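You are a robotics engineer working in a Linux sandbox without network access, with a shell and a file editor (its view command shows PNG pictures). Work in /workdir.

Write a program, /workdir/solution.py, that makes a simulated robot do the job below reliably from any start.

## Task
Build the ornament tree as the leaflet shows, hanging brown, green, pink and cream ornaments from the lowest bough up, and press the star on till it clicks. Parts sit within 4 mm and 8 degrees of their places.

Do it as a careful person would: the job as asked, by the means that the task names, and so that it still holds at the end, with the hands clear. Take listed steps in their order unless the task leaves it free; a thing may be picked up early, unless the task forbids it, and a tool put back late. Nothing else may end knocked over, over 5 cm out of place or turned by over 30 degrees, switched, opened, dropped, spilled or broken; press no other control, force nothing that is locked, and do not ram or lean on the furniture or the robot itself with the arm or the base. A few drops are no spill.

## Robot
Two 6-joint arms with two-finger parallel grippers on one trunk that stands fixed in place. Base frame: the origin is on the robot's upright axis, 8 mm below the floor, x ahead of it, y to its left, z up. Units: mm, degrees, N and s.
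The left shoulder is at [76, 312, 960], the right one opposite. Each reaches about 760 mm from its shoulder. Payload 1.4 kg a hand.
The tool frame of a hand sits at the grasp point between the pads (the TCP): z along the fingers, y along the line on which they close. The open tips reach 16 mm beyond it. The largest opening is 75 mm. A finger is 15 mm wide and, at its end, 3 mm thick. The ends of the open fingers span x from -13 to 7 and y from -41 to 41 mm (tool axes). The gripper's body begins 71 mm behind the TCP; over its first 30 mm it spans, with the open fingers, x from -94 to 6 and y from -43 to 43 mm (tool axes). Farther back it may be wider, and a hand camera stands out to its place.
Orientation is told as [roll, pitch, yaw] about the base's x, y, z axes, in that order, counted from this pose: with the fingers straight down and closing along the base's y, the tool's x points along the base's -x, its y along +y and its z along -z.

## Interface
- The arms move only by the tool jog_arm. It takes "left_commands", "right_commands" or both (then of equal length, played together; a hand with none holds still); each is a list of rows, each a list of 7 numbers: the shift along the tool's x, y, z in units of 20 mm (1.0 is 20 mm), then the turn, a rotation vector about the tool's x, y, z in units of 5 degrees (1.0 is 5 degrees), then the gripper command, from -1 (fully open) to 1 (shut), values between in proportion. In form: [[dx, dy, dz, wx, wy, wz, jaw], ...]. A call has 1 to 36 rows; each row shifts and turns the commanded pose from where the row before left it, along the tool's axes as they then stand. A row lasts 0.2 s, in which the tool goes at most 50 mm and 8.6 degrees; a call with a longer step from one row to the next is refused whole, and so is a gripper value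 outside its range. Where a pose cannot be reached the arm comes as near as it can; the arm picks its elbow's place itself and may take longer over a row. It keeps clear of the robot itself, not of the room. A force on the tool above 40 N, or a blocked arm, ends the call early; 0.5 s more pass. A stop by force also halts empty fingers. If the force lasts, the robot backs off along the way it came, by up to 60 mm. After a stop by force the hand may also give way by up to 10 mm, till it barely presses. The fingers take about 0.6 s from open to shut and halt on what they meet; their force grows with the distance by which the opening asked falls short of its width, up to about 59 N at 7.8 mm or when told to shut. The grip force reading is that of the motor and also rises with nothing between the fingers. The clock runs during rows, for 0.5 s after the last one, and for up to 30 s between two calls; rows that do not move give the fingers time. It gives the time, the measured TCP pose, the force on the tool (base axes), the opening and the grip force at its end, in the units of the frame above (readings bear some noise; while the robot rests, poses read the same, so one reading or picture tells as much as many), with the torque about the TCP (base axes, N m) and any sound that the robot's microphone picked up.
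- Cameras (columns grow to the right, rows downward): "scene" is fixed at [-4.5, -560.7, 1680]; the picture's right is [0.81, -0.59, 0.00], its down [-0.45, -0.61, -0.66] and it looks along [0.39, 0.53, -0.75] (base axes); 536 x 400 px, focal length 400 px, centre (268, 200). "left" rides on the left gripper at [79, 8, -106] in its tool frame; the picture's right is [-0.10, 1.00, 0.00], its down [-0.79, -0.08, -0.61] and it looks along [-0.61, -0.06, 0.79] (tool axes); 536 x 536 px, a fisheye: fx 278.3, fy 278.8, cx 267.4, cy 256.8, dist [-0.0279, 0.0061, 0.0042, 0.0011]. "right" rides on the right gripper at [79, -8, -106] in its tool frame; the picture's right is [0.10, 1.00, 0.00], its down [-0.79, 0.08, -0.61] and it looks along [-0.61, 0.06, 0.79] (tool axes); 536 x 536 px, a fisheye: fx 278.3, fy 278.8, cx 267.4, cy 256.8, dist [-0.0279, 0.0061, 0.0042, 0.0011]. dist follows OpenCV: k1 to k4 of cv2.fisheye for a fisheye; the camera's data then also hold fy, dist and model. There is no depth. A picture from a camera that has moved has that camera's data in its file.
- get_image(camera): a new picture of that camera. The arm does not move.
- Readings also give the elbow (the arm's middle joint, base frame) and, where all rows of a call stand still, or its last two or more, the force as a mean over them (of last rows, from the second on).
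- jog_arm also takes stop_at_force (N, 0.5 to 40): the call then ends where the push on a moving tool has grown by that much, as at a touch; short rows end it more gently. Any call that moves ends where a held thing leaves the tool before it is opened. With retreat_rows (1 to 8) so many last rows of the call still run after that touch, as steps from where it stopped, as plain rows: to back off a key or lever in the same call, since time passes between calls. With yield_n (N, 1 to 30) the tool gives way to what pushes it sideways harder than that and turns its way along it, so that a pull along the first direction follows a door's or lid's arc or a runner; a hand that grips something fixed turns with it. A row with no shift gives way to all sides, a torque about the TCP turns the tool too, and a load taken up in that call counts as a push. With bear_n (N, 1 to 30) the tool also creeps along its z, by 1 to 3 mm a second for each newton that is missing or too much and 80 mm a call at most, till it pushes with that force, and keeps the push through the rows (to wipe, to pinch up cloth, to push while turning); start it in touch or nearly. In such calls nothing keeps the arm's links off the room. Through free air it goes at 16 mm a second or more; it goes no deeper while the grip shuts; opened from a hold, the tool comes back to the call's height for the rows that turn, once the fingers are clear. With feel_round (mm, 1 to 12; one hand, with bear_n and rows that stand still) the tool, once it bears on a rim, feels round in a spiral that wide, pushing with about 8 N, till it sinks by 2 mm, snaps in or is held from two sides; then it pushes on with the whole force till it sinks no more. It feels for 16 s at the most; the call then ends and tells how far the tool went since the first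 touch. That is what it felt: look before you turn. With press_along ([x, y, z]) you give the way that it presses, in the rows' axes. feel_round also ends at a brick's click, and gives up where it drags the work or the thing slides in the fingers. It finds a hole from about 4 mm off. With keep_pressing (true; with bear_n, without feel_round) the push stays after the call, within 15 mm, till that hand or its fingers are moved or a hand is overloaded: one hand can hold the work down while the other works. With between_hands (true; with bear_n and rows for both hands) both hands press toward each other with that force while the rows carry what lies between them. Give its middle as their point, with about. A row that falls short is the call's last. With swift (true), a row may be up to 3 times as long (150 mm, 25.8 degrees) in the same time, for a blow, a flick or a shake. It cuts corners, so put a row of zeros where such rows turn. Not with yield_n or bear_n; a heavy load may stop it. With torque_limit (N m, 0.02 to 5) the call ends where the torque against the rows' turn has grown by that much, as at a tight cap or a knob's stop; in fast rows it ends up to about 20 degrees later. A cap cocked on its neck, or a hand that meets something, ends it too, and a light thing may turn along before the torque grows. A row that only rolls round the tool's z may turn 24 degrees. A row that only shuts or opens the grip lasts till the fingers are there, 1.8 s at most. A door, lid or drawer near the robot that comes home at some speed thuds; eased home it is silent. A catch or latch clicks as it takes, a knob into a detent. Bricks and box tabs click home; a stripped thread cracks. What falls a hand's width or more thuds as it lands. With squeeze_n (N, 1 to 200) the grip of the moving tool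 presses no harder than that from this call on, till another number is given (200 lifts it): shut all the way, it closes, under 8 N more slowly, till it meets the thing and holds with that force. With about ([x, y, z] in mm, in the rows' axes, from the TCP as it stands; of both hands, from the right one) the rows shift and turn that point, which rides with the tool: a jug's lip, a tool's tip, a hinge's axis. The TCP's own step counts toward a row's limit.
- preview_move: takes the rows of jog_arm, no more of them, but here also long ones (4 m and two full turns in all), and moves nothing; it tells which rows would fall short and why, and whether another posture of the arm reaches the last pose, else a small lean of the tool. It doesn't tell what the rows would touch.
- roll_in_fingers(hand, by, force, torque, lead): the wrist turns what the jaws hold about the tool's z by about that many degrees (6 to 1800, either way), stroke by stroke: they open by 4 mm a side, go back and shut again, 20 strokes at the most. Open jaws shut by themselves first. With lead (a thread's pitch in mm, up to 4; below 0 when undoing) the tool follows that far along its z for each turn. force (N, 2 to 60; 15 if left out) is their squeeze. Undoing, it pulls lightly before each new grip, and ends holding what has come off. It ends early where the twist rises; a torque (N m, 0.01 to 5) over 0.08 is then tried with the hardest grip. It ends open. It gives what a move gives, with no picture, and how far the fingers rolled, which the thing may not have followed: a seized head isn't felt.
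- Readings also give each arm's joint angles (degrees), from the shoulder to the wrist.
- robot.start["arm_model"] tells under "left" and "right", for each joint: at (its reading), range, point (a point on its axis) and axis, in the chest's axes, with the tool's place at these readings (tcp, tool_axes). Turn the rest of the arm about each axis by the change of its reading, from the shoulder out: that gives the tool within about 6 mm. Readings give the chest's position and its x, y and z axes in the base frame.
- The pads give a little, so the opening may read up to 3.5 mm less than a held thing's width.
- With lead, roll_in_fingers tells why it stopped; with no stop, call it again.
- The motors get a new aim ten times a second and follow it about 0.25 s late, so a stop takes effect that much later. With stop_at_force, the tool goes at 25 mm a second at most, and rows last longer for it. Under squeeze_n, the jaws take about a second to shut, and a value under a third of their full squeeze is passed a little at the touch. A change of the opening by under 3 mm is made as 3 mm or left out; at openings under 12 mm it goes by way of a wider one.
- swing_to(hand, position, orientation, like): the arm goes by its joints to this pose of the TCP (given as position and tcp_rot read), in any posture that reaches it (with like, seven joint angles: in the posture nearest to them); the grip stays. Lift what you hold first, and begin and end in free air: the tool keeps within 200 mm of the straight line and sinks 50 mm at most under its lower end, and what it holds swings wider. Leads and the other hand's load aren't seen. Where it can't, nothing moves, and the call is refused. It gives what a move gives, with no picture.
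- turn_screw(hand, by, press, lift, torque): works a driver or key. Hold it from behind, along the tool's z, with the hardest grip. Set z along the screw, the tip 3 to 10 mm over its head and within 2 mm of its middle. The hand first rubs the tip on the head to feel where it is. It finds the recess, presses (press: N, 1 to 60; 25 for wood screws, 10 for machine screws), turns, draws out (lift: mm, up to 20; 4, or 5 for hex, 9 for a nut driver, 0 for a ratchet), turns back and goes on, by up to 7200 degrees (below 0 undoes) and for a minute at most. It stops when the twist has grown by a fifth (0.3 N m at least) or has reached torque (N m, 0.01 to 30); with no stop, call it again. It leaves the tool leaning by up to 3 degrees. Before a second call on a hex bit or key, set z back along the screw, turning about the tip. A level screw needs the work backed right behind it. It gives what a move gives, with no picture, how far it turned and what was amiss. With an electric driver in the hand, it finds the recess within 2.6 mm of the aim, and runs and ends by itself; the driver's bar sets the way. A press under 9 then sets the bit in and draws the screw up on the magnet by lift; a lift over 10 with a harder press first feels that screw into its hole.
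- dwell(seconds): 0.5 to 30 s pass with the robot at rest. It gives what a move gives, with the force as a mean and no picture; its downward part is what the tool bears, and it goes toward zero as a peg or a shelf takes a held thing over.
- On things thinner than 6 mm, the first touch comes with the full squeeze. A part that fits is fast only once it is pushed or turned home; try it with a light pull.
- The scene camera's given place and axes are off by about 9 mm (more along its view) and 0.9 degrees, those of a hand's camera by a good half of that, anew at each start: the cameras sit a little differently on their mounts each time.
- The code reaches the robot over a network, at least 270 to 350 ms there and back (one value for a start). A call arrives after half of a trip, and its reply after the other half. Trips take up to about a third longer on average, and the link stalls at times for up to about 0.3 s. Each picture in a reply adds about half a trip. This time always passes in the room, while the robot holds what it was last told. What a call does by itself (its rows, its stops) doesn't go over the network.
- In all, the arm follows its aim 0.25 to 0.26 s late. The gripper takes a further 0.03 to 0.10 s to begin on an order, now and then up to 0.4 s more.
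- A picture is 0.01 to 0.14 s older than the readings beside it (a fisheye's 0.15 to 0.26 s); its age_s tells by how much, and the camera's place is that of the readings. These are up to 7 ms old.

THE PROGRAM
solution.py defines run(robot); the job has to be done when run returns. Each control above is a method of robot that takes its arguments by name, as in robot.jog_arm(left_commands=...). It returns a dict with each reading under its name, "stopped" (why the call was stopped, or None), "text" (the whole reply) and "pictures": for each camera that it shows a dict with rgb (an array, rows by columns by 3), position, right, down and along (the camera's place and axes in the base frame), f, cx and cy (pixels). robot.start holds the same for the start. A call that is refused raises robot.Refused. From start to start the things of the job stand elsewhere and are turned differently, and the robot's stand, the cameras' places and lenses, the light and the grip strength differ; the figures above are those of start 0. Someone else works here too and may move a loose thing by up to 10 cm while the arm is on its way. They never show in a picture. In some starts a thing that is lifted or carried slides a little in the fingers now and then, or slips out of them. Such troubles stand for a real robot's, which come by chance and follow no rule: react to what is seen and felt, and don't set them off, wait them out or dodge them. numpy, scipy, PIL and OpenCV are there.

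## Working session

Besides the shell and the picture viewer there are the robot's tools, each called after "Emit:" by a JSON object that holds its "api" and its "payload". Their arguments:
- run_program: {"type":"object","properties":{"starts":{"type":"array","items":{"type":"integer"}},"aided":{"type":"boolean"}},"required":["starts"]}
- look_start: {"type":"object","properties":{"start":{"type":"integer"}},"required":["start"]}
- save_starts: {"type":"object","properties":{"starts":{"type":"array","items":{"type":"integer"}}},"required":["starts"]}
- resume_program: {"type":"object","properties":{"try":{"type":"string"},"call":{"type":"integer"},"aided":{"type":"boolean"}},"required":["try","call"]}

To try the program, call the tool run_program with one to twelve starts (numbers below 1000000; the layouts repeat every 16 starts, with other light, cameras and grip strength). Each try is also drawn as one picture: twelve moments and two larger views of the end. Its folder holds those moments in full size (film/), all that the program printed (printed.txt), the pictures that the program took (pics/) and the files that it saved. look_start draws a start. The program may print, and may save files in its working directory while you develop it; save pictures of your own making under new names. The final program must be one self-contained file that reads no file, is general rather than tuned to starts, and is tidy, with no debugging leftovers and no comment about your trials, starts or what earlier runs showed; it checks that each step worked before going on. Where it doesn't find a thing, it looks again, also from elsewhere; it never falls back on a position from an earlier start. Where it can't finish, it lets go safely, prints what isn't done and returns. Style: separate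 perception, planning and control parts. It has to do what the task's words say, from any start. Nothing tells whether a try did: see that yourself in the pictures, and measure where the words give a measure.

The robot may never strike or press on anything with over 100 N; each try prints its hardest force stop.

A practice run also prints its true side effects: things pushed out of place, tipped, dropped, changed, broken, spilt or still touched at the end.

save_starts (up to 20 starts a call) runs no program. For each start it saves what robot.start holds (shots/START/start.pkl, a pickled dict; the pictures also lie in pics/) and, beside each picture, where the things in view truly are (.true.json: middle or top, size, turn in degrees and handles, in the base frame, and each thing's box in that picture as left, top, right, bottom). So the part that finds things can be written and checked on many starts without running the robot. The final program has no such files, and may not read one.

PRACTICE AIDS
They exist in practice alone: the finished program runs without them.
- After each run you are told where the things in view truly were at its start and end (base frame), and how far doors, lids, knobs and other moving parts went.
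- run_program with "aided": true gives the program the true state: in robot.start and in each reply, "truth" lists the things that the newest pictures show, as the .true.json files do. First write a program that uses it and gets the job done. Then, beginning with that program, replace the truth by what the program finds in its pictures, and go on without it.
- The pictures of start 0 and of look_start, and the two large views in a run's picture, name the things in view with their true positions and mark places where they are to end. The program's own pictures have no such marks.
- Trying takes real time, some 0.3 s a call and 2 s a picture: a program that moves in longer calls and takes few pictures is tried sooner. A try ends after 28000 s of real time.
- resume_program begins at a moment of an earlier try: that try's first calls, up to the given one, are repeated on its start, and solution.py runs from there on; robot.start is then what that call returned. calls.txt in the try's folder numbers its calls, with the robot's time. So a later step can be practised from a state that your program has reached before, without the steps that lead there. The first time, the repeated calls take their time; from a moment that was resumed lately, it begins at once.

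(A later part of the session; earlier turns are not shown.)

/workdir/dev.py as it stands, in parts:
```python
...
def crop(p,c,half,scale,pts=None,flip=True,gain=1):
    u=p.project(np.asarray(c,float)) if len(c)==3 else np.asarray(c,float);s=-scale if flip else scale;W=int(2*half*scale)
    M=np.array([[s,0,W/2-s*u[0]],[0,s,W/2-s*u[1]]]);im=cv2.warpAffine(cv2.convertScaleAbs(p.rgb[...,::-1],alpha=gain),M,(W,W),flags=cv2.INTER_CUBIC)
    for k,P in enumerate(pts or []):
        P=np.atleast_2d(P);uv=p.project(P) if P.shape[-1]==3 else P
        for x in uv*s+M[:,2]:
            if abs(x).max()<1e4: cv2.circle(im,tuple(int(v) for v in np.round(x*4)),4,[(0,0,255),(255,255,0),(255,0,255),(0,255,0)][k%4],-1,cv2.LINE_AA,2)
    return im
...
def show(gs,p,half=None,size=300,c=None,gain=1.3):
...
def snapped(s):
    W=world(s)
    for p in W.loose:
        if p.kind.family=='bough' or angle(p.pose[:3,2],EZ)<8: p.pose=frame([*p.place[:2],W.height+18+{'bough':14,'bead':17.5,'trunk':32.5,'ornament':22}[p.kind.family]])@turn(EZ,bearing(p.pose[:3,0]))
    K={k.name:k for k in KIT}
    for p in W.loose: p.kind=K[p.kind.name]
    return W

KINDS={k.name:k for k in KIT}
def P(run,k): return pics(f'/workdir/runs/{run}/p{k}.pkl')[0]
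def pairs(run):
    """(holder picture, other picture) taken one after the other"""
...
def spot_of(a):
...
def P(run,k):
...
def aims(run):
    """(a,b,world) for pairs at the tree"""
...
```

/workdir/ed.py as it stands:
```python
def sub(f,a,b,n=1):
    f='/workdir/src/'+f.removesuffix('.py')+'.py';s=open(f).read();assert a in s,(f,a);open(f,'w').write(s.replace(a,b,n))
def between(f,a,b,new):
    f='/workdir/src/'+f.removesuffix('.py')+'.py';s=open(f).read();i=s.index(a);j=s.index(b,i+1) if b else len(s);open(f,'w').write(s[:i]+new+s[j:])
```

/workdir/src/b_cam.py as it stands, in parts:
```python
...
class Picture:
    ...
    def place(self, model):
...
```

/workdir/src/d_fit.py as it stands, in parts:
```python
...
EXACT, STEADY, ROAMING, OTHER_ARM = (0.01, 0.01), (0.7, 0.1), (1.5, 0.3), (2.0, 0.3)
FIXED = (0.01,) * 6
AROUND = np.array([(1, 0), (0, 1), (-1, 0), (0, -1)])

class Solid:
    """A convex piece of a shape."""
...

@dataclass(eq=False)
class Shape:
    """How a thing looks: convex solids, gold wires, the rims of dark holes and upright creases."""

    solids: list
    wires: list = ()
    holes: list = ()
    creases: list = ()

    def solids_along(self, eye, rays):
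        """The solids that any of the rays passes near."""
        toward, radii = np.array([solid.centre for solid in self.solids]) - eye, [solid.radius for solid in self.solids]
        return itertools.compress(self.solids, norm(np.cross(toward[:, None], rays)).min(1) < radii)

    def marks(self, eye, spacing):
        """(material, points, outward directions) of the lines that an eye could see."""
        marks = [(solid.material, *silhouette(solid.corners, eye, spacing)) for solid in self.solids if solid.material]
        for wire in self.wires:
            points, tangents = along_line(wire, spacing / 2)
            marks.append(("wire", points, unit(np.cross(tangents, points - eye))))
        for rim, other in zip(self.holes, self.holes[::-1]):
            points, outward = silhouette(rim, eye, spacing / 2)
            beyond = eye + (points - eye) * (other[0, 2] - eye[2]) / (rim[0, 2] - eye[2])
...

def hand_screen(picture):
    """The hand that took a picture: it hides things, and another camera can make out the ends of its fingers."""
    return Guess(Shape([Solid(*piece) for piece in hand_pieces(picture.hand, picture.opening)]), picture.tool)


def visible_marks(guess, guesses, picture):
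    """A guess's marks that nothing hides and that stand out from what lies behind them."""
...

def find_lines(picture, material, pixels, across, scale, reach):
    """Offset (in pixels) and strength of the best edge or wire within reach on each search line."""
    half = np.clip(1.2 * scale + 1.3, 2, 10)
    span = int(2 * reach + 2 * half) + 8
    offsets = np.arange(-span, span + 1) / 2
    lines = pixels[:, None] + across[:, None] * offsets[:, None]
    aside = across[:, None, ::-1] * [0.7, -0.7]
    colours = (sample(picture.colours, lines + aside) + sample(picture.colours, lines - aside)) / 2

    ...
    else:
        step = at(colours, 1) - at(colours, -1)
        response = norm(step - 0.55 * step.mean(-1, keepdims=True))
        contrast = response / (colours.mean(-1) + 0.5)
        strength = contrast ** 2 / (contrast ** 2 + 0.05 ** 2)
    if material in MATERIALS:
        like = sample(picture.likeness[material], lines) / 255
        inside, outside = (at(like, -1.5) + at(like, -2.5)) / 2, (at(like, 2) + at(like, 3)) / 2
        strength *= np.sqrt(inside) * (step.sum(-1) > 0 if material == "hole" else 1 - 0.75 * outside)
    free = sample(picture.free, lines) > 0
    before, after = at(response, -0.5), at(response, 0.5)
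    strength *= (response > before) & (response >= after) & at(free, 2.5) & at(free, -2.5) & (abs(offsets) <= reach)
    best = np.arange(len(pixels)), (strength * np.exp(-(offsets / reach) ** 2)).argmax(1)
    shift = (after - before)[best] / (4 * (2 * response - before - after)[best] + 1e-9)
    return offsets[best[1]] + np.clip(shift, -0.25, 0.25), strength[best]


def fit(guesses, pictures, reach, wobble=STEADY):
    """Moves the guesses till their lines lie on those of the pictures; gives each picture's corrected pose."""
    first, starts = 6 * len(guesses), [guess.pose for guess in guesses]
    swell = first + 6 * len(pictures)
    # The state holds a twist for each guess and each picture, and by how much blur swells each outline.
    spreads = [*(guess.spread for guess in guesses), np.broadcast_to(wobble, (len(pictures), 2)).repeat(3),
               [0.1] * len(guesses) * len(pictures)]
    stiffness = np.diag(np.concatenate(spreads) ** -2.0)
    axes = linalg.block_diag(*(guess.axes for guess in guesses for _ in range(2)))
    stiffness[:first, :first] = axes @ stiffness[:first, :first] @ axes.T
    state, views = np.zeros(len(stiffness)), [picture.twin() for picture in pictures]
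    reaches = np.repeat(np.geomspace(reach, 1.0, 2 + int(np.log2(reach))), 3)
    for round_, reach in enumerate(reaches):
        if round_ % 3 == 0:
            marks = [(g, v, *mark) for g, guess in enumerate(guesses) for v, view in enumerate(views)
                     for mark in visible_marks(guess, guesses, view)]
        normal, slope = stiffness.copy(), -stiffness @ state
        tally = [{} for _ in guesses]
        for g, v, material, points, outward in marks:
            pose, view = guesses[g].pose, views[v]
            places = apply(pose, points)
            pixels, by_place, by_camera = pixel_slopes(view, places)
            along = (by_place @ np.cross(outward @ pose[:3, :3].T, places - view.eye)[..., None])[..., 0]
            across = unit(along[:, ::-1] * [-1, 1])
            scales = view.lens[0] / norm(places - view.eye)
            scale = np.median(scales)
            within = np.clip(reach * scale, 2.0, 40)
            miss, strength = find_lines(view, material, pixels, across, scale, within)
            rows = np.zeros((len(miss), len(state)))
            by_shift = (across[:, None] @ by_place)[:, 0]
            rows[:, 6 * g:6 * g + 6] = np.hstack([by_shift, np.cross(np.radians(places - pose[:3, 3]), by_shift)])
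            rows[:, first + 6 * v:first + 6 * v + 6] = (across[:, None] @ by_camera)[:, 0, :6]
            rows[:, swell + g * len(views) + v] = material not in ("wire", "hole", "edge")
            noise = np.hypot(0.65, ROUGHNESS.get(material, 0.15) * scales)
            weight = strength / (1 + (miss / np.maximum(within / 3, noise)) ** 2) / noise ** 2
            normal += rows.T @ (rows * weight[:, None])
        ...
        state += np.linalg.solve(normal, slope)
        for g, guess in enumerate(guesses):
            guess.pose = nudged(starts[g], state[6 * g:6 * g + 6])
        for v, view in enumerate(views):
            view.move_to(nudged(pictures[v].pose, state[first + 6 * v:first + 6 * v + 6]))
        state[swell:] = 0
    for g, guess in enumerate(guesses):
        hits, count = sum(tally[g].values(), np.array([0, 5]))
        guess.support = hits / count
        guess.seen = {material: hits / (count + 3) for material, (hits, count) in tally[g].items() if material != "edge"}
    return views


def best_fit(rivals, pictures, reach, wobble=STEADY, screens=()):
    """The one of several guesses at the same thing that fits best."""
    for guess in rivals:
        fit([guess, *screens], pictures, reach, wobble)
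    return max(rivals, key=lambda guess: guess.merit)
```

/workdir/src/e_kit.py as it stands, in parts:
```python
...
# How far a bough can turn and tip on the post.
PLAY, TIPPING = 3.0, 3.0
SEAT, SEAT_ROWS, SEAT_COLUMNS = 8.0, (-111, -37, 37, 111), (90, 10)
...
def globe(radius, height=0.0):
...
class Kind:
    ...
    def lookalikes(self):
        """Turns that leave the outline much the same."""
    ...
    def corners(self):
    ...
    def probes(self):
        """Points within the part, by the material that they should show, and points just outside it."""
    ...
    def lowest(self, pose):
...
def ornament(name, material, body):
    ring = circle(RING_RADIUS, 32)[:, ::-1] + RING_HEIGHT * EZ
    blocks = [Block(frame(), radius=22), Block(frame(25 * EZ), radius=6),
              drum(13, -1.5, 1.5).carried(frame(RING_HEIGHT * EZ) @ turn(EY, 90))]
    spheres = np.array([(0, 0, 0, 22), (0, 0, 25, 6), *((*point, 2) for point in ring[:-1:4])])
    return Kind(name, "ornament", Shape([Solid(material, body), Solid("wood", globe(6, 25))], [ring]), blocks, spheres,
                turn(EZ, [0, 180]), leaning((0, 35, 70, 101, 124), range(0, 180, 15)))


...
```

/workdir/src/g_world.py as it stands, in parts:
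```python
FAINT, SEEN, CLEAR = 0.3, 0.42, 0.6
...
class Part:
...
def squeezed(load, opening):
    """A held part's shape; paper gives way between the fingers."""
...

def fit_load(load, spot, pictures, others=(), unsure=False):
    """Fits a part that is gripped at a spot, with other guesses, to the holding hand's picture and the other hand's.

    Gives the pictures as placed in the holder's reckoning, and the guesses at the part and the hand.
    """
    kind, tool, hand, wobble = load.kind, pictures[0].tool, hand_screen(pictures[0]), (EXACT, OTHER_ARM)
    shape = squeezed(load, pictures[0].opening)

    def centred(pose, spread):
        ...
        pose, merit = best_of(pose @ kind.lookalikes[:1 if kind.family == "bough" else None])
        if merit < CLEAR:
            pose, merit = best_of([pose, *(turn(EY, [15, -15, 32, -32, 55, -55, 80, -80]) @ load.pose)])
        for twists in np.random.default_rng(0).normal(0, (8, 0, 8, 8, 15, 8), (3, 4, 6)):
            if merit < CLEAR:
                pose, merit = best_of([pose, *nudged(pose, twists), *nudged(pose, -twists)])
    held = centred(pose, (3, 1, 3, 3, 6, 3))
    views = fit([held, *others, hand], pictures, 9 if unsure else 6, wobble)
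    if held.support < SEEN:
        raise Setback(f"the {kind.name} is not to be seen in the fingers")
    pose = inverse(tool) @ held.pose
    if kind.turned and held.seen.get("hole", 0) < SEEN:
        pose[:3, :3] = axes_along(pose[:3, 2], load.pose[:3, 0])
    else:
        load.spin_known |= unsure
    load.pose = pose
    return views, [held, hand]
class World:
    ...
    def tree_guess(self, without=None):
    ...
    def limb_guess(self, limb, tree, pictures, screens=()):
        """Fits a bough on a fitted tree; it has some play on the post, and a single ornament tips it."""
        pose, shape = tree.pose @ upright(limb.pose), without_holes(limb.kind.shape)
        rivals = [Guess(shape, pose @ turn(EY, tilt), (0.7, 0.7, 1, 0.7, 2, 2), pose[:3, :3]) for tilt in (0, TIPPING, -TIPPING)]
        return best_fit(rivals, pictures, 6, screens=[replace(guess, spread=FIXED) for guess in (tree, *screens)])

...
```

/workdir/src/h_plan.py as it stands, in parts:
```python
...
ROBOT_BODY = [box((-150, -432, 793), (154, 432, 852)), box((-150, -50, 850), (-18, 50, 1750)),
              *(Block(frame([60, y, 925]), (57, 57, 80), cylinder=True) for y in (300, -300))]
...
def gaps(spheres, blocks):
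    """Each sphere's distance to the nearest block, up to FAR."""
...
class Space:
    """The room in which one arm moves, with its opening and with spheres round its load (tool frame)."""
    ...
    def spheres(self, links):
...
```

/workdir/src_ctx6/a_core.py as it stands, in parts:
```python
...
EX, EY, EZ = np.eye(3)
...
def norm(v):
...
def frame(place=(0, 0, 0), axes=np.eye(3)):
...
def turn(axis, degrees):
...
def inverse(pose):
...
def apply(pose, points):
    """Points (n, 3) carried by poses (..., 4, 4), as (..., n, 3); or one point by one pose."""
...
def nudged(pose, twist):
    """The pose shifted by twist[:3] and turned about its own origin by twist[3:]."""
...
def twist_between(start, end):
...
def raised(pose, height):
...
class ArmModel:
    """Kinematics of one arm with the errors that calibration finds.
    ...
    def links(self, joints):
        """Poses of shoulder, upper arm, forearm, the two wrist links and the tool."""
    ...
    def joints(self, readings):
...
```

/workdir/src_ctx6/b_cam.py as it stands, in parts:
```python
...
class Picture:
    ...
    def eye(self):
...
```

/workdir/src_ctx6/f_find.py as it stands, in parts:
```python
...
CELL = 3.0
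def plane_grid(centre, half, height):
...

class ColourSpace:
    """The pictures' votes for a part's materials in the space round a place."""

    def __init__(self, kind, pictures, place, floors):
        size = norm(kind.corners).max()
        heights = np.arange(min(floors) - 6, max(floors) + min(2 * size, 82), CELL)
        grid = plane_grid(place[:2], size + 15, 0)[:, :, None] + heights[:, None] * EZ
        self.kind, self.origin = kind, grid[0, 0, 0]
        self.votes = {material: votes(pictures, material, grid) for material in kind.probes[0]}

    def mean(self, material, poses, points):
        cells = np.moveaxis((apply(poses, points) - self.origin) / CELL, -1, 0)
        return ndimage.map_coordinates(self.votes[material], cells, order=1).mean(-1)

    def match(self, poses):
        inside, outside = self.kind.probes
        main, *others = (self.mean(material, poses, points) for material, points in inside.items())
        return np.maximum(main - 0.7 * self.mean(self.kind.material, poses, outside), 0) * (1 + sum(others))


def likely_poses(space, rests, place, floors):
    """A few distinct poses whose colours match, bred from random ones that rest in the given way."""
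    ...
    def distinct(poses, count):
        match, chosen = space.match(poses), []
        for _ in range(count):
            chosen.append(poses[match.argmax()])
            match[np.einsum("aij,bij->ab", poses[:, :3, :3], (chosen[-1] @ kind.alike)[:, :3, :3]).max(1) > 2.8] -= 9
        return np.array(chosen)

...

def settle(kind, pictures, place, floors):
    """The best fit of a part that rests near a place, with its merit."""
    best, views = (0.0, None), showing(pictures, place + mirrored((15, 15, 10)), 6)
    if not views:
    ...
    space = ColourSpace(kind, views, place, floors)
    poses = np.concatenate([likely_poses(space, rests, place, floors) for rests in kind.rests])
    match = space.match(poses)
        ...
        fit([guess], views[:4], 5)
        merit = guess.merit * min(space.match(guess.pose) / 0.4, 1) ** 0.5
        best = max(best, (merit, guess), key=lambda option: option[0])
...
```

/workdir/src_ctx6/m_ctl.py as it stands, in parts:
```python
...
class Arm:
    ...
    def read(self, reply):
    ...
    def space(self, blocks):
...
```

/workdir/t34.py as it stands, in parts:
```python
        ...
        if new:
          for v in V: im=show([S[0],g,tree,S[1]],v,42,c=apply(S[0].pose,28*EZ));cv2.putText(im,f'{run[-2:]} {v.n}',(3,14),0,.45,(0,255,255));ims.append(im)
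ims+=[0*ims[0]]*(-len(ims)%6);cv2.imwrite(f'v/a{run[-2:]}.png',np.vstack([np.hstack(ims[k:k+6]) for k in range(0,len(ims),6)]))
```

View /workdir/v/d.png

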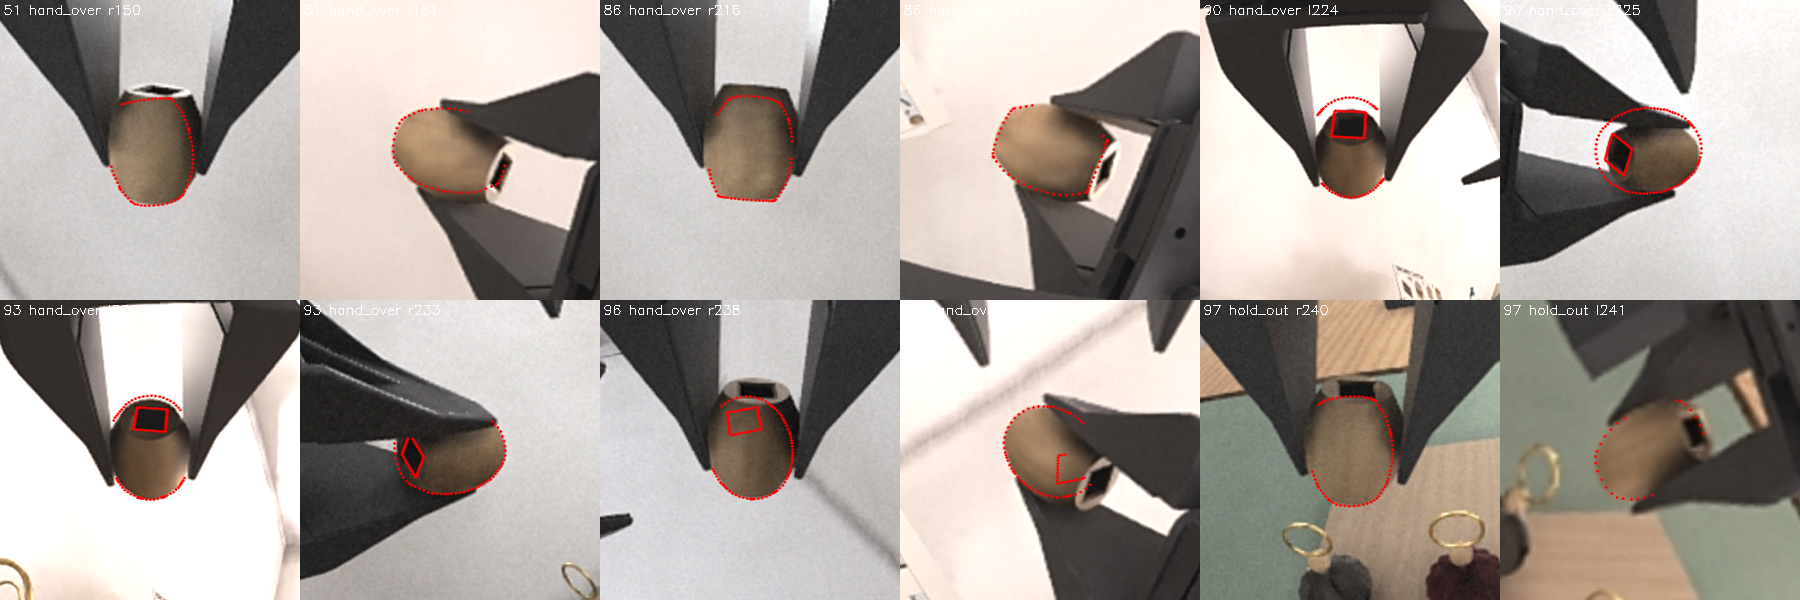

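```bash
cd /workdir && cat > /tmp/e.py <<'E'
from ed import *
between('d_fit','@dataclass\nclass Guess','def hand_screen','''@dataclass
class Guess:
    """A shape's supposed pose and its spread (shift, turn) along some axes; in shade, its colours count for less.

    Fitting tells what share of its lines were seen, in all and by material, and how much speaks for it.
    """

    shape: Shape
    pose: np.ndarray
    spread: tuple = (0.01,) * 6
    axes: np.ndarray = field(default_factory=lambda: np.eye(3))
    shade: float = 0.0
    support: float = 0.0
    seen: dict = field(default_factory=dict)
    evidence: float = 0.0

    @property
    def merit(self):
        return np.mean([self.support, *self.seen.values()])


''')
sub('d_fit','FIXED = (0.01,) * 6\n','')
sub('d_fit','def find_lines(picture, material, pixels, across, scale, reach):','def find_lines(picture, material, shade, pixels, across, scale, reach):')
sub('d_fit','strength *= np.sqrt(inside) * (','strength *= np.sqrt(np.maximum(inside, shade)) * (')
sub('d_fit','find_lines(view, material, pixels,','find_lines(view, material, guesses[g].shade, pixels,')
sub('d_fit','def fit(guesses, pictures, reach, wobble=STEADY):','def fit(guesses, pictures, reach, wobble=STEADY, screens=()):')
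sub('d_fit','visible_marks(guess, guesses, view)]','visible_marks(guess, [*guesses, *screens], view)]')
sub('d_fit','        guess.support = hits / count\n','        guess.support, guess.evidence = hits / count, hits - 0.3 * count\n')
sub('d_fit','fit([guess, *screens], pictures, reach, wobble)','fit([guess], pictures, reach, wobble, screens)')
sub('e_kit','Solid("wood", globe(6, 25))','Solid("wood", globe(5.7, 25))')
between('f_find','class ColourSpace','def settle','''class ColourMatch:
    """Tells how well the pictures' colours bear out poses of a part."""

    def __init__(self, kind, pictures):
        self.kind, self.pictures = kind, pictures

    def votes(self, material, points):
        return votes(self.pictures, material, points)

    def __call__(self, poses):
        inside, outside = self.kind.probes
        beside, main, *others = (self.votes(material, apply(poses, points)).mean(-1)
                                 for material, points in ((self.kind.material, outside), *inside.items()))
        return np.maximum(main - 0.7 * beside, 0) * (1 + sum(others))

    def distinct(self, poses, count):
        match, chosen = self(poses), []
        for _ in range(count):
            chosen.append(poses[match.argmax()])
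            match[np.einsum("aij,bij->ab", poses[:, :3, :3], (chosen[-1] @ self.kind.alike)[:, :3, :3]).max(1) > 2.8] -= 9
        return np.array(chosen)

    def breed(self, poses, mutation, count):
        """A few distinct poses that match well, bred from the given ones."""
        random, poses = np.random.default_rng(0), self.distinct(poses, 6)
        for step in (4, 3, 2, 1.5, 1):
            brood = nudged(poses[:, None], random.normal(0, step, (6, 40, 6)) * mutation * (np.arange(40) > 0)[:, None])
            poses = brood[np.arange(6), self(brood).argmax(1)]
        return self.distinct(poses, count)


class RingMatch(ColourMatch):
    """Goes by an ornament's ring alone."""

    def __call__(self, poses):
        return self.votes("wire", apply(poses, self.kind.probes[0]["wire"])).mean(-1)


class ColourSpace(ColourMatch):
    """Keeps the votes for the space round a place on the table at hand."""

    def __init__(self, kind, pictures, place, floors):
        super().__init__(kind, pictures)
        size = norm(kind.corners).max()
        heights = np.arange(min(floors) - 6, max(floors) + min(2 * size, 82), CELL)
        grid = plane_grid(place[:2], size + 15, 0)[:, :, None] + heights[:, None] * EZ
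        self.place, self.floors, self.origin = place, floors, grid[0, 0, 0]
        self.grids = {material: votes(pictures, material, grid) for material in kind.probes[0]}

    def votes(self, material, points):
        return ndimage.map_coordinates(self.grids[material], np.moveaxis((points - self.origin) / CELL, -1, 0), order=1)

    def resting(self, rests, count=700):
        """Likely poses of the part if it rests in the given way."""
        random = np.random.default_rng(0)
        places = np.column_stack([random.normal(self.place[:2], 6, (count, 2)), random.choice(self.floors, count)])
        poses = frame(places) @ turn(EZ, random.uniform(0, 360, count)) @ random.choice(raised(rests, -self.kind.lowest(rests)), count)
        return self.breed(poses, [1, 1, 0.5, 0.7, 0.7, 2], 2)


''')
sub('f_find','np.concatenate([likely_poses(space, rests, place, floors) for rests in kind.rests])','np.concatenate([space.resting(rests) for rests in kind.rests])')
sub('f_find','space.match(poses)','space(poses)');sub('f_find','space.match(guess.pose)','space(guess.pose)')
between('g_world','def fit_load','    if held.support < SEEN','''def slips(load, pictures):
    """Poses (tool frame) that a part may have slipped into: it turns most easily about the line on which the fingers close."""
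    kind, tool, random = load.kind, pictures[0].tool, np.random.default_rng(0)
    if kind.turned:
        return turn(EY, [15, -15, 32, -32, 55, -55, 80, -80]) @ load.pose
    poses = nudged(frame(), random.normal(0, (3, 0, 3, 10, 40, 10), (3000, 6))) @ load.pose
    if kind.family == "ornament":
        poses = poses @ turn(EZ, random.uniform(-90, 90, len(poses)))
    match = (RingMatch if kind.family == "ornament" else ColourMatch)(kind, pictures)
    return inverse(tool) @ match.breed(tool @ poses, [0.3, 0.3, 0.3, 1, 1, 1], 4)


def fit_load(load, spot, pictures, others=(), unsure=False):
    """Fits a part that is gripped at a spot, with other guesses, to the holding hand's picture and the other hand's.

    Gives the pictures as placed in the holder's reckoning, and the guesses at the part and the hand.
    """
    kind, tool, hand, shape = load.kind, pictures[0].tool, hand_screen(pictures[0]), squeezed(load, pictures[0].opening)

    def centred(pose, spread):
        return Guess(shape, tool @ frame(-apply(pose, spot) * EY) @ pose, spread, tool[:3, :3], shade=0.2)

    def best_of(poses):
        rivals = [centred(pose, (4, 0.7, 4, 12, 12, 12)) for pose in poses]
        best_fit(rivals, pictures, 9, (EXACT, STEADY), [hand, *others])
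        slides = norm([apply(inverse(tool) @ rival.pose, spot) for rival in rivals] - apply(load.pose, spot))
        scores = [rival.evidence for rival in rivals] - (slides / 4) ** 2 + 3 * (np.arange(len(rivals)) == 0)
        return inverse(tool) @ rivals[scores.argmax()].pose

    pose = load.pose
    if unsure:
        pictures = fit([hand], pictures, 8, (EXACT, OTHER_ARM), [Guess(shape, tool @ pose), *others])
        pose = best_of([pose, *slips(load, pictures)])
        pose = best_of(pose @ kind.lookalikes[:1 if kind.family == "bough" else None])
    held = centred(pose, (2, 1, 2, 3, 6, 3))
    views = fit([held, *others, hand], pictures, 8 if unsure else 6, (EXACT, OTHER_ARM))
''')
sub('g_world','screens=[replace(guess, spread=FIXED) for guess in (tree, *screens)]','screens=[tree, *screens]')
sub('g_world','(0.7, 0.7, 1, 0.7, 2, 2), pose[:3, :3]) for tilt in (0, TIPPING, -TIPPING)]','(0.7, 0.7, 1, 0.7, 2, 2), pose[:3, :3], shade=0.1)\n                  for tilt in (0, TIPPING, -TIPPING)]')
sub('e_kit','PLAY, TIPPING = 3.0, 3.0','PLAY, TIPPING = 3.0, 2.4')
E
PYTHONPATH=. python3 /tmp/e.py; sed -i 's/W=int(2\*half\*scale)/W=round(2*half*scale)/' dev.py
cat > t35.py <<'E'
exec(open('dev.py').read())
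def gap(kind,p,q): return min(norm(apply(p@t,kind.corners[::7])-apply(q,kind.corners[::7])).max() for t in kind.alike)
ims=[];OUT={}
for run in sys.argv[1:]:
    last=None;WS={a.n:W for a,b,W,s in aims(run)};T=[];MM={}
    for a,b in pairs(run):
        if last is not None and norm(last-b.eye)<5: continue
        last=b.eye;kind=KINDS[a.load[0]];load=Part(kind,a.load[1]);oth=lambda:[WS[a.n].tree_guess()] if a.n in WS else [];t0=time.time()
        try: V,S=fit_load(load,spot_of(a),[a,b],oth(),True)
        except Setback as e: print(a.n,'FAIL',kind.family,end=' | ');continue
        T.append(time.time()-t0);g=S[0];MM.setdefault(kind.family,[]).append(g.merit)
        r=np.random.default_rng(a.n);l2=Part(kind,nudged(frame(),r.normal(0,(2.5,0,2.5,4,25,4)))@load.pose@turn(EZ,r.normal(0,20)*(kind.family in('ornament','bead','trunk'))))
        try: V2,S2=fit_load(l2,spot_of(a),[a,b],oth(),True);d=gap(kind,l2.pose,load.pose);e2=S2[0].evidence
        except Setback: d,e2=99,0
        if d>3 or g.merit<.55:
            print(f'{a.n} {kind.family} m{g.merit:.2f} e{g.evidence:.0f}/{e2:.0f} moved{gap(kind,a.load[1],load.pose):.0f} d{d:.0f}',end=' | ',flush=True)
            for v in V: im=show([g,S[1]],v,50,c=apply(g.pose,20*EZ*(kind.family=='ornament')));cv2.putText(im,f'{run[-2:]} {v.n}',(3,14),0,.45,(0,0,255));ims.append(im)
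    print('\n',run,len(T),np.mean(T).round(1),{k:np.percentile(v,[0,50]).round(2).tolist() for k,v in MM.items()})
ims+=[0*ims[0]]*(-len(ims)%6);cv2.imwrite(f'v/a{run[-2:]}.png',np.vstack([np.hstack(ims[k:k+6]) for k in range(0,len(ims),6)][:5]))
E
(timeout 570 python3 t35.py 018_start16 018_start17 > /tmp/a.txt 2>&1 & timeout 570 python3 t35.py 018_start22 018_start44 > /tmp/b.txt 2>&1; wait) ; cat /tmp/a.txt /tmp/b.txt
```

```text
 018_start16 8 1.5 {'trunk': [0.89, 0.89], 'bough': [0.76, 0.83], 'ornament': [0.56, 0.68]}
31 trunk m0.87 e104/105 moved1 d6 | 113 ornament m0.68 e97/0 moved3 d99 | 122 ornament m0.66 e129/116 moved2 d17 | 135 bead m0.88 e66/66 moved1 d5 | 197 bead m0.85 e55/55 moved1 d9 | 
 018_start17 44 1.5 {'trunk': [0.79, 0.83], 'bough': [0.6, 0.75], 'ornament': [0.59, 0.71], 'bead': [0.85, 0.86]}

 018_start22 16 1.4 {'trunk': [0.8, 0.8], 'bough': [0.62, 0.74], 'ornament': [0.59, 0.69]}
35 trunk m0.88 e126/125 moved4 d9 | 150 bead m0.69 e42/36 moved3 d8 | 216 bead m0.75 e50/46 moved2 d3 | 218 bead m0.84 e58/57 moved22 d4 | 220 bead m0.88 e57/57 moved3 d6 | 
 018_start44 41 1.3 {'trunk': [0.78, 0.82], 'bough': [0.74, 0.87], 'ornament': [0.61, 0.67], 'bead': [0.67, 0.77]}
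```

```bash
cd /workdir; cp v/a44.png v/b.png; timeout 570 python3 t34.py 018_start22 018_start16 | sed 's/  */ /g;s/ 0\.\([0-9][0-9]\)/ \1/g'; python3 -c "
import cv2,numpy as np
cv2.imwrite('v/a.png',np.vstack([cv2.imread('v/b.png')[:300],cv2.imread('v/a16.png')]))"
```

```text
22 61 N 2 off [ 1.1 -2.5 4.4] limb [-0.6 0.4 -0. 0. -0.5 1. ] disc [1.2 2.1 2.4] 68 69 86 69 w0.81 64 2
22 63 2 off [ 0. -2.4 0.7] limb [-0.6 0.4 -0.2 -0.1 -0.4 1. ] disc [1.6 1.9 2.6] 67 59 85 66 w0.82 65 1
22 105 N 3 off [ -3.5 -11. -7.3] limb [ 0.4 -0.2 -0.6 -0.4 -2.7 1.2] disc [-2.4 0.3 2.1] 62 76 73 80 w0.63 85 2
22 107 3 off [-11.2 -9.5 7.9] limb [ 1. -0.2 -0.2 -0.1 -1.7 1.3] disc [-2.1 0.6 2.4] 56 61 73 77 w0.55 83 1
22 109 3 off [ 0.8 -8.5 -2.3] limb [ 0.5 -0.4 -0.5 -0.3 -2.2 1.1] disc [-2. 0.8 3. ] 60 68 73 74 w0.65 77 1
22 111 3 off [ 0.1 -14.3 -1.6] limb [ 0.8 -0.5 -0.4 -0.2 -1.8 1.1] disc [-1.7 0.6 4.1] 59 59 72 79 w0.64 85 1
22 146 N 3 off [-22.8 -0.4 -18.9] limb [ 0.8 0.5 -0.1 0.3 -1.5 2.9] disc [ 0.2 -0.8 0.1] 67 52 81 75 w0.55 82 2
16 63 N 2 off [ 1. 2.1 -1.6] limb [ 0.3 0.2 -0.7 0.1 0.7 -1.2] disc [-3.8 -3.3 -0.3] 66 69 57 70 w0.74 54 2
16 65 N 2 off [-1. 0.3 -2.4] limb [ 0.3 0.6 -2.1 -0.1 0.1 -0.8] disc [-1.2 -3. -0.6] 53 69 61 65 w0.73 49 2
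```

View /workdir/v/a.png

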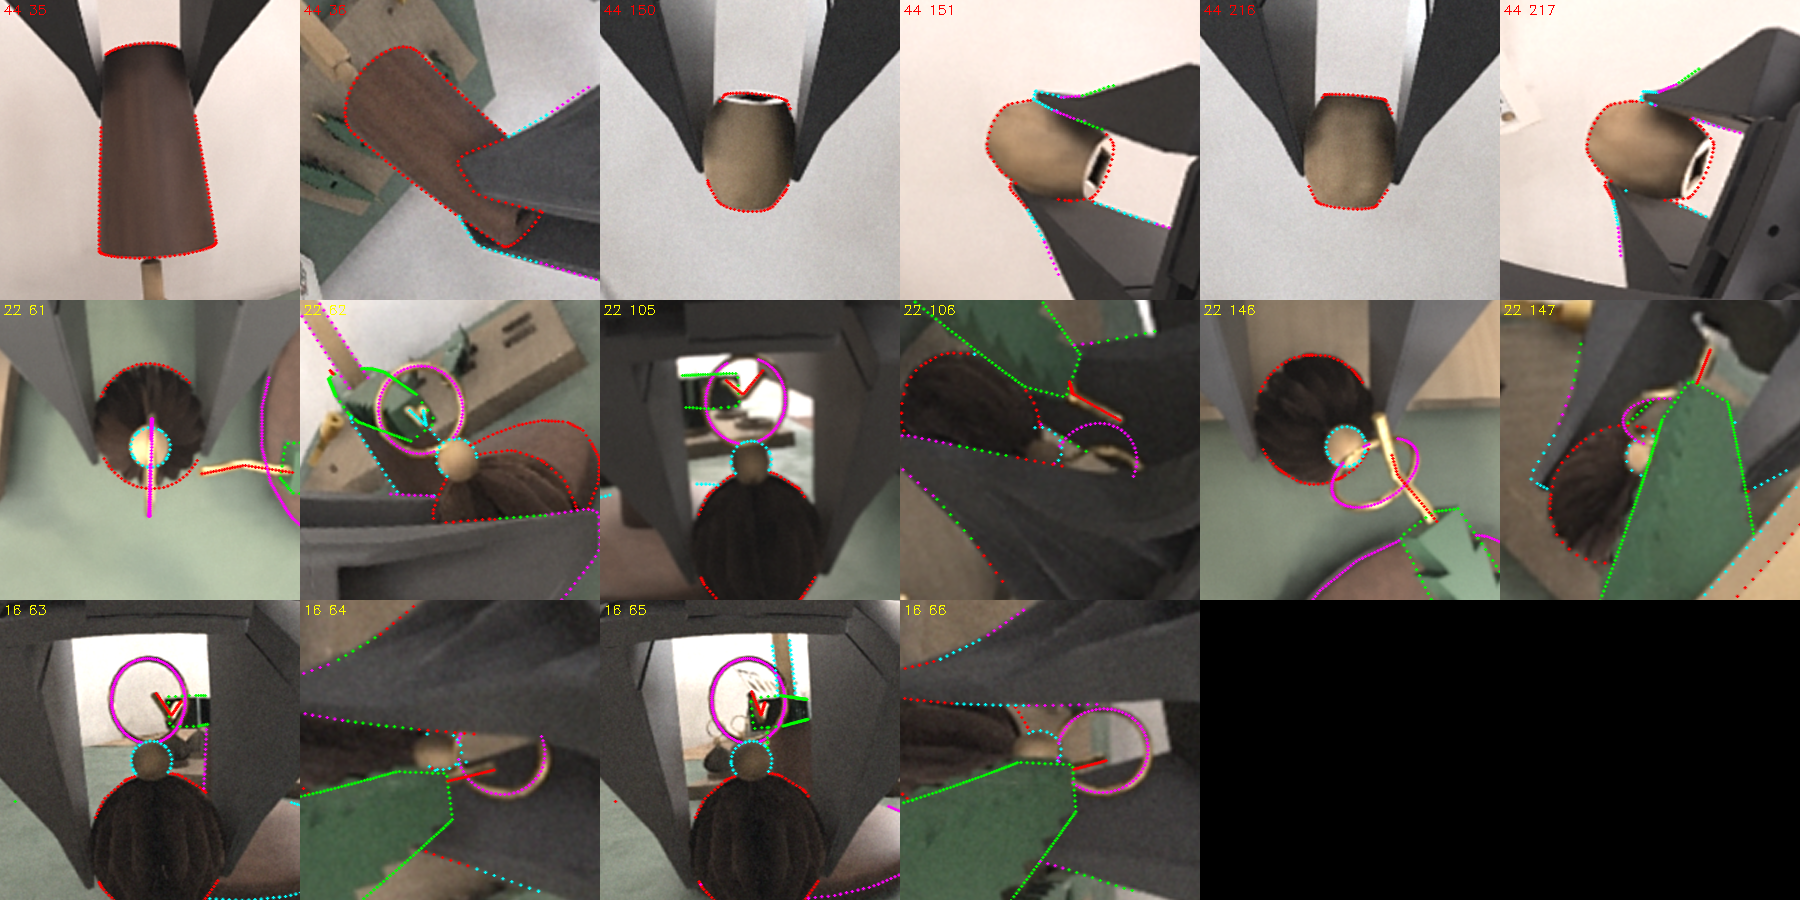

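```bash
cd /workdir && cat > /tmp/e.py <<'E'
exec(open('dev.py').read())
ims=[]
for n in (105,146):
    a,b=P('018_start22',n),P('018_start22',n+1);c=apply(a.tool@a.load[1],36*EZ)
    for p in (a,b): h=30*278/norm(c-p.eye);ims.append(crop(p,c,h,175/h,gain=1.5))
cv2.imwrite('v/a.png',np.hstack(ims))
E
python3 /tmp/e.py
```

```text
(no output)
```

View /workdir/v/a.png

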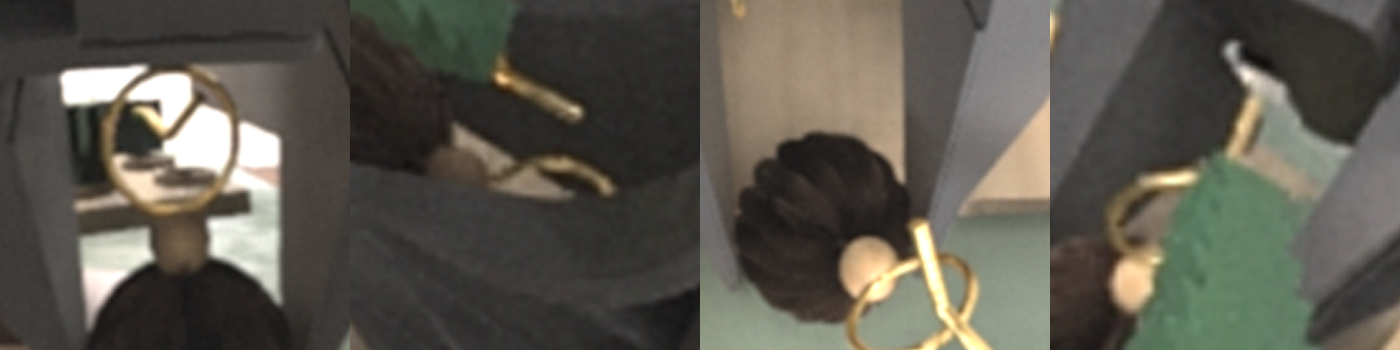

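```bash
cd /workdir && cat > /tmp/e.py <<'E'
exec(open('dev.py').read())
ims=[]
for a,b,W,s in aims('018_start22'):
    if a.n not in (105,): continue
    load=Part(KINDS[a.load[0]],a.load[1]);t=W.tree_guess();V,S=fit_load(load,spot_of(a),[a,b],[t],True);print(twist_between(a.load[1],load.pose))
    for sp in range(-80,91,20):
      for ty in (0,10,-10):
        g=replace(S[0],pose=a.tool@turn(EY,ty)@load.pose@turn(EZ,sp),spread=(4,.7,4,12,12,12));U=fit([g],V,9,(EXACT,STEADY),[S[1],t])
        if g.evidence>S[0].evidence-8: print(sp,ty,round(g.evidence),{k:round(float(v),2) for k,v in g.seen.items()},twist_between(frame(),inverse(S[0].pose)@g.pose).round())
        ims.append((g.evidence,np.hstack([show([g],v,30,c=apply(g.pose,36*EZ)) for v in U])))
    print(S[0].evidence)
cv2.imwrite('v/a.png',max(ims,key=lambda x:x[0])[1])
E
python3 /tmp/e.py
```

```text
[ 0.27 -1.1  -0.11  2.32  2.75  1.07]
-20 0 78 {'brown': 0.79, 'wood': 0.43, 'wire': 0.56} [ 0. -0.  0. -2. -4. -2.]
-20 -10 80 {'brown': 0.79, 'wood': 0.44, 'wire': 0.57} [ 0. -0.  0. -1. -1. -0.]
0 0 77 {'brown': 0.79, 'wood': 0.41, 'wire': 0.56} [ 0. -0.  0. -1. -2. -1.]
0 10 80 {'brown': 0.8, 'wood': 0.43, 'wire': 0.55} [ 0. -0.  0. -2. -4. -2.]
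0 -10 86 {'brown': 0.8, 'wood': 0.44, 'wire': 0.62} [ 1. -0.  0. -0.  0.  1.]
20 0 80 {'brown': 0.79, 'wood': 0.44, 'wire': 0.57} [ 0. -0.  0. -1. -1.  0.]
20 10 76 {'brown': 0.78, 'wood': 0.45, 'wire': 0.53} [ 0. -0.  0. -1. -2. -0.]
20 -10 81 {'brown': 0.79, 'wood': 0.45, 'wire': 0.58} [ 0. -0.  0. -0. -1.  0.]
40 0 77 {'brown': 0.78, 'wood': 0.43, 'wire': 0.53} [ 1. -0.  0.  0.  1.  2.]
40 10 73 {'brown': 0.78, 'wood': 0.44, 'wire': 0.5} [ 0. -0.  0. -0. -0.  1.]
40 -10 81 {'brown': 0.78, 'wood': 0.42, 'wire': 0.58} [ 1. -0.  0.  0.  1.  2.]
60 -10 81 {'brown': 0.78, 'wood': 0.38, 'wire': 0.6} [ 1. -0.  0.  1.  1.  2.]
77.0436553935375
```

```bash
cd /workdir && for s in 16 18; do grep -v "rivals\|inhand" runs/018_start$s/log.txt | grep -B9 -A5 -m1 "no free way" | sed 's/lead \[[^]]*\]//;s/  */ /g' | cut -c1-120; ls runs/018_start$s/p*.pkl | wc -l; done; grep -h "would meet" runs/018*/log.txt | sed 's/lead \[[^]]*\]//;s/  */ /g' | cut -c1-330
```

```text
shot 20 aim_at 0.64 brown0.61 wood0.19 wire0.74 | 0.53 walnut0.52 wood0.58 | 0.68 fir0.72 wire0.54
HOVER [ 0.2 2. 1.6 1.1 -1.1 11.6]
ROUTE left 2.75
 493 l n4 [351.9 350.9 805. ] F [-1. -0. 0.] w 41.0 
 494 r n4 [286.8 274.6 864.8] F [-1. -1. 2.] w 55.4 
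shot 21 aim_at 0.58 brown0.48 wood0.11 wire0.76 | 0.59 wood0.70 walnut0.57 | 0.33 fir0.32 wire0.34
Trying again: the place of the brown ball is not to be seen.
 502 l n5 [351.8 350.9 805. ] F [-1. -1. 1.] w 41.0 
 510 l n34 [478.2 -17.9 888. ] F [-3. 2. -1.] w 41.0 
Trying again: found no free way for the arm.
 515 l n5 [478.2 -17.9 888. ] F [-4. 3. 0.] w 41.0 
 519 l n15 [492.3 -7.8 907.1] F [ 2. -1. -1.] w 41.0 
Trying again: found no free way for the arm.
 524 l n5 [492.3 -7.7 906.8] F [ 2. -0. -1.] w 41.0 
 527 l n6 [538.6 -86.3 891.8] F [-4. 3. -1.] w 41.0 
67
SEAT [ 0.1 0.1 0.1 -0.2 0.2 0. ]
 461 r n1 [460. 259.7 839.6] F [1. 0. 1.] w 22.9 
 463 r n6 [415.2 253.3 837.1] F [ 2. 3. -3.] w 22.9 
 467 l n15 [424.5 199.3 916.9] F [ 1. -0. 0.] w 33.0 
 471 l n13 [494.7 203. 900.2] F [-2. 1. -1.] w 33.0 
shot 19 confirm 0.77 fir0.75 wire0.88
CONFIRM [-1.4 0.3 -0.4 1.4 -0. -0.8] [ 1.5 5.5 0.8 -0.9]
===== brown ball 471.2 131 10:38:57
 477 l n13 [369.7 77.5 856.1] F [-2. 2. -1.] w 33.0 
Trying again: found no free way for the arm.
===== brown ball 476.9 134 10:39:04
 482 l n3 [384.1 89.2 866.5] F [ 2. -3. 0.] w 33.0 
Trying again: found no free way for the arm.
===== brown ball 482.1 137 10:39:11
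 488 l n5 [360.9 62.3 858.2] F [1. 0. 1.] w 33.0 
69
!!402 r n33 [251.7 -74.6 826.3] F [-2. -4. 1.] w 74.9 right hand out of reach, approached as far as the arm can: row 3 (row 3: the arm would meet the robot's body; short by 10.0 mm and 3.0 degrees)
!!1278 l n35 [332.4 -52.8 996. ] F [-0. -1. 1.] w 58.2 left hand out of reach, approached as far as the arm can: row 3 (row 3: the arm would meet the other arm; short by 18.0 mm and 2.0 degrees)
```

```bash
cd /workdir && for s in 19 22; do grep -v "rivals\|inhand" runs/018_start$s/log.txt | grep -B4 -A4 -m1 "would meet" | sed 's/lead \[[^]]*\]//;s/  */ /g' | cut -c1-70; done; grep -h "would meet" runs/01[0-7]*/log.txt | sed 's/lead \[[^]]*\]//;s/  */ /g;s/out of reach.*(row//' | cut -c1-150 | head; cat > /tmp/e.py <<'E'
exec(open('dev.py').read())
for run,h,c in (('018_start19','right',[251.7,-74.6,826.3]),('018_start22','left',[332.4,-52.8,996])):
    n=len(glob.glob(f'runs/{run}/p[0-9]*.pkl'));A=[P(run,k) for k in range(22,n)];p=min((p for p in A if p.hand==h),key=lambda p:norm(p.tool[:3,3]-c));m=ArmModel(h,p.errors);S=Space(m,[],p.opening).spheres(m.links(m.joints(p.readings)))
    print(p.n,p.tool[:3,3],p.readings)
    if h=='right': print(S[np.argsort(S[:,0]-S[:,3])[:6]].round(),gaps(S,ROBOT_BODY).min(),S[gaps(S,ROBOT_BODY).argmin()])
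    else:
        q=[x for x in A if x.n==p.n-1][0];m2=ArmModel(q.hand,q.errors);T=Space(m2,[],q.opening).spheres(m2.links(m2.joints(q.readings)));D=cdist(S[:,:3],T[:,:3])-S[:,3:]-T[:,3];print(q.hand,q.readings,len(S))
        for k in np.argsort(D.ravel())[:200:40]: i,j=divmod(k,len(T));print(D[i,j].round(),i,j,S[i,3],T[j,3])
E
python3 /tmp/e.py
```

```text
 390 r n3 [ 242.7 -152.9 808.3] F [ 3. -0. -1.] w 74.9 
 395 r n18 [251.8 -93.7 785.5] F [ 1. -1. 0.] w 74.9 
shot 5 examine 0.10 walnut0.10
 400 l n17 [280.5 168.4 802.6] F [-1. 0. 0.] w 75.0 
!!402 r n33 [251.7 -74.6 826.3] F [-2. -4. 1.] w 74.9 right hand out o
Trying again: the right arm was held up on its way.
===== trunk 400.3 136 10:37:04
 404 l n6 [316.6 205.1 789.7] F [ 2. -0. -1.] w 75.0 
 408 l n9 [378.2 209.8 803.7] F [-1. -0. 1.] w 75.0 
shot 47 hand_over 0.73 brown0.79 wire0.61 wood0.57
PASS -6.5 [3. 2. 3.] [-0.12 0.82 -0.56] [-0.71 -0.46 -0.53]
 1276 r n16 [533.5 123.4 976.3] F [4. 1. 0.] w 38.7 
 1277 l n1 [312. -70.5 954.5] F [ 0. -1. 2.] w 58.2 
!!1278 l n35 [332.4 -52.8 996. ] F [-0. -1. 1.] w 58.2 left hand out o
Giving up: the left arm was held up on its way.
 1284 r n21 [612.4 -88.7 812.6] F [-4. -2. -1.] w 38.7 
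 1286 r n10 {'stop_at_force': 12} [618.2 -93.8 767.2] F [-4. -2. 0.] w
 1288 r n1 [619. -94. 767.] F [-3. -2. 1.] w 54.9 
!!51 r n6 [ 222.2 -291.9 768.5] F [ 0. -0. 1.] w 46.1 right hand  6: the arm would meet the robot's body; short by 4.0 mm and 0.0 degrees)
!!76 r n6 [ 222.7 -283.5 810.6] F [ 0. -0. 2.] w 46.1 right hand  1: the arm would meet the robot's body; short by 6.0 mm and 0.0 degrees)
!!100 r n6 [ 220.7 -292.2 807.5] F [-0. 0. 1.] w 46.1 right hand  1: the arm would meet the robot's body; short by 5.0 mm and 0.0 degrees)
!!364 r n35 [158.3 154.9 946.6] F [-1. 2. -1.] w 21.8 right hand  2: the arm would meet the robot's body; short by 6.0 mm and 1.0 degrees)
!!371 r n36 [158.4 155. 946.6] F [ 0. 2. -1.] w 21.8 right hand  1: the arm would meet the robot's body; short by 19.0 mm and 3.0 degrees)
86 [229.42 -79.64 842.25] [ 43.26  21.31 114.35  44.79  71.14  -7.4 ]
[[ 122. -247. 1117.   40.]
 [ 147. -224. 1205.   58.]
 [ 191. -184. 1208.   55.]
 [ 207. -175.  953.   24.]
 [ 230. -148. 1175.   40.]
 [ 196.  -54.  841.    2.]] 40.66194684768024 [196.16 -53.97 841.16   1.5 ]
163 [311.45 -69.08 953.66] [ 66.51   8.71 132.89 -30.26 121.39  -7.86]
right [ 14.08  11.77 137.9  -26.2   32.7  -13.56] 112
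39.0 11 70 1.5 10.5
47.0 19 62 1.85 8.5
51.0 18 30 1.85 3.15
53.0 10 64 1.5 10.5
55.0 12 66 1.5 10.5
```

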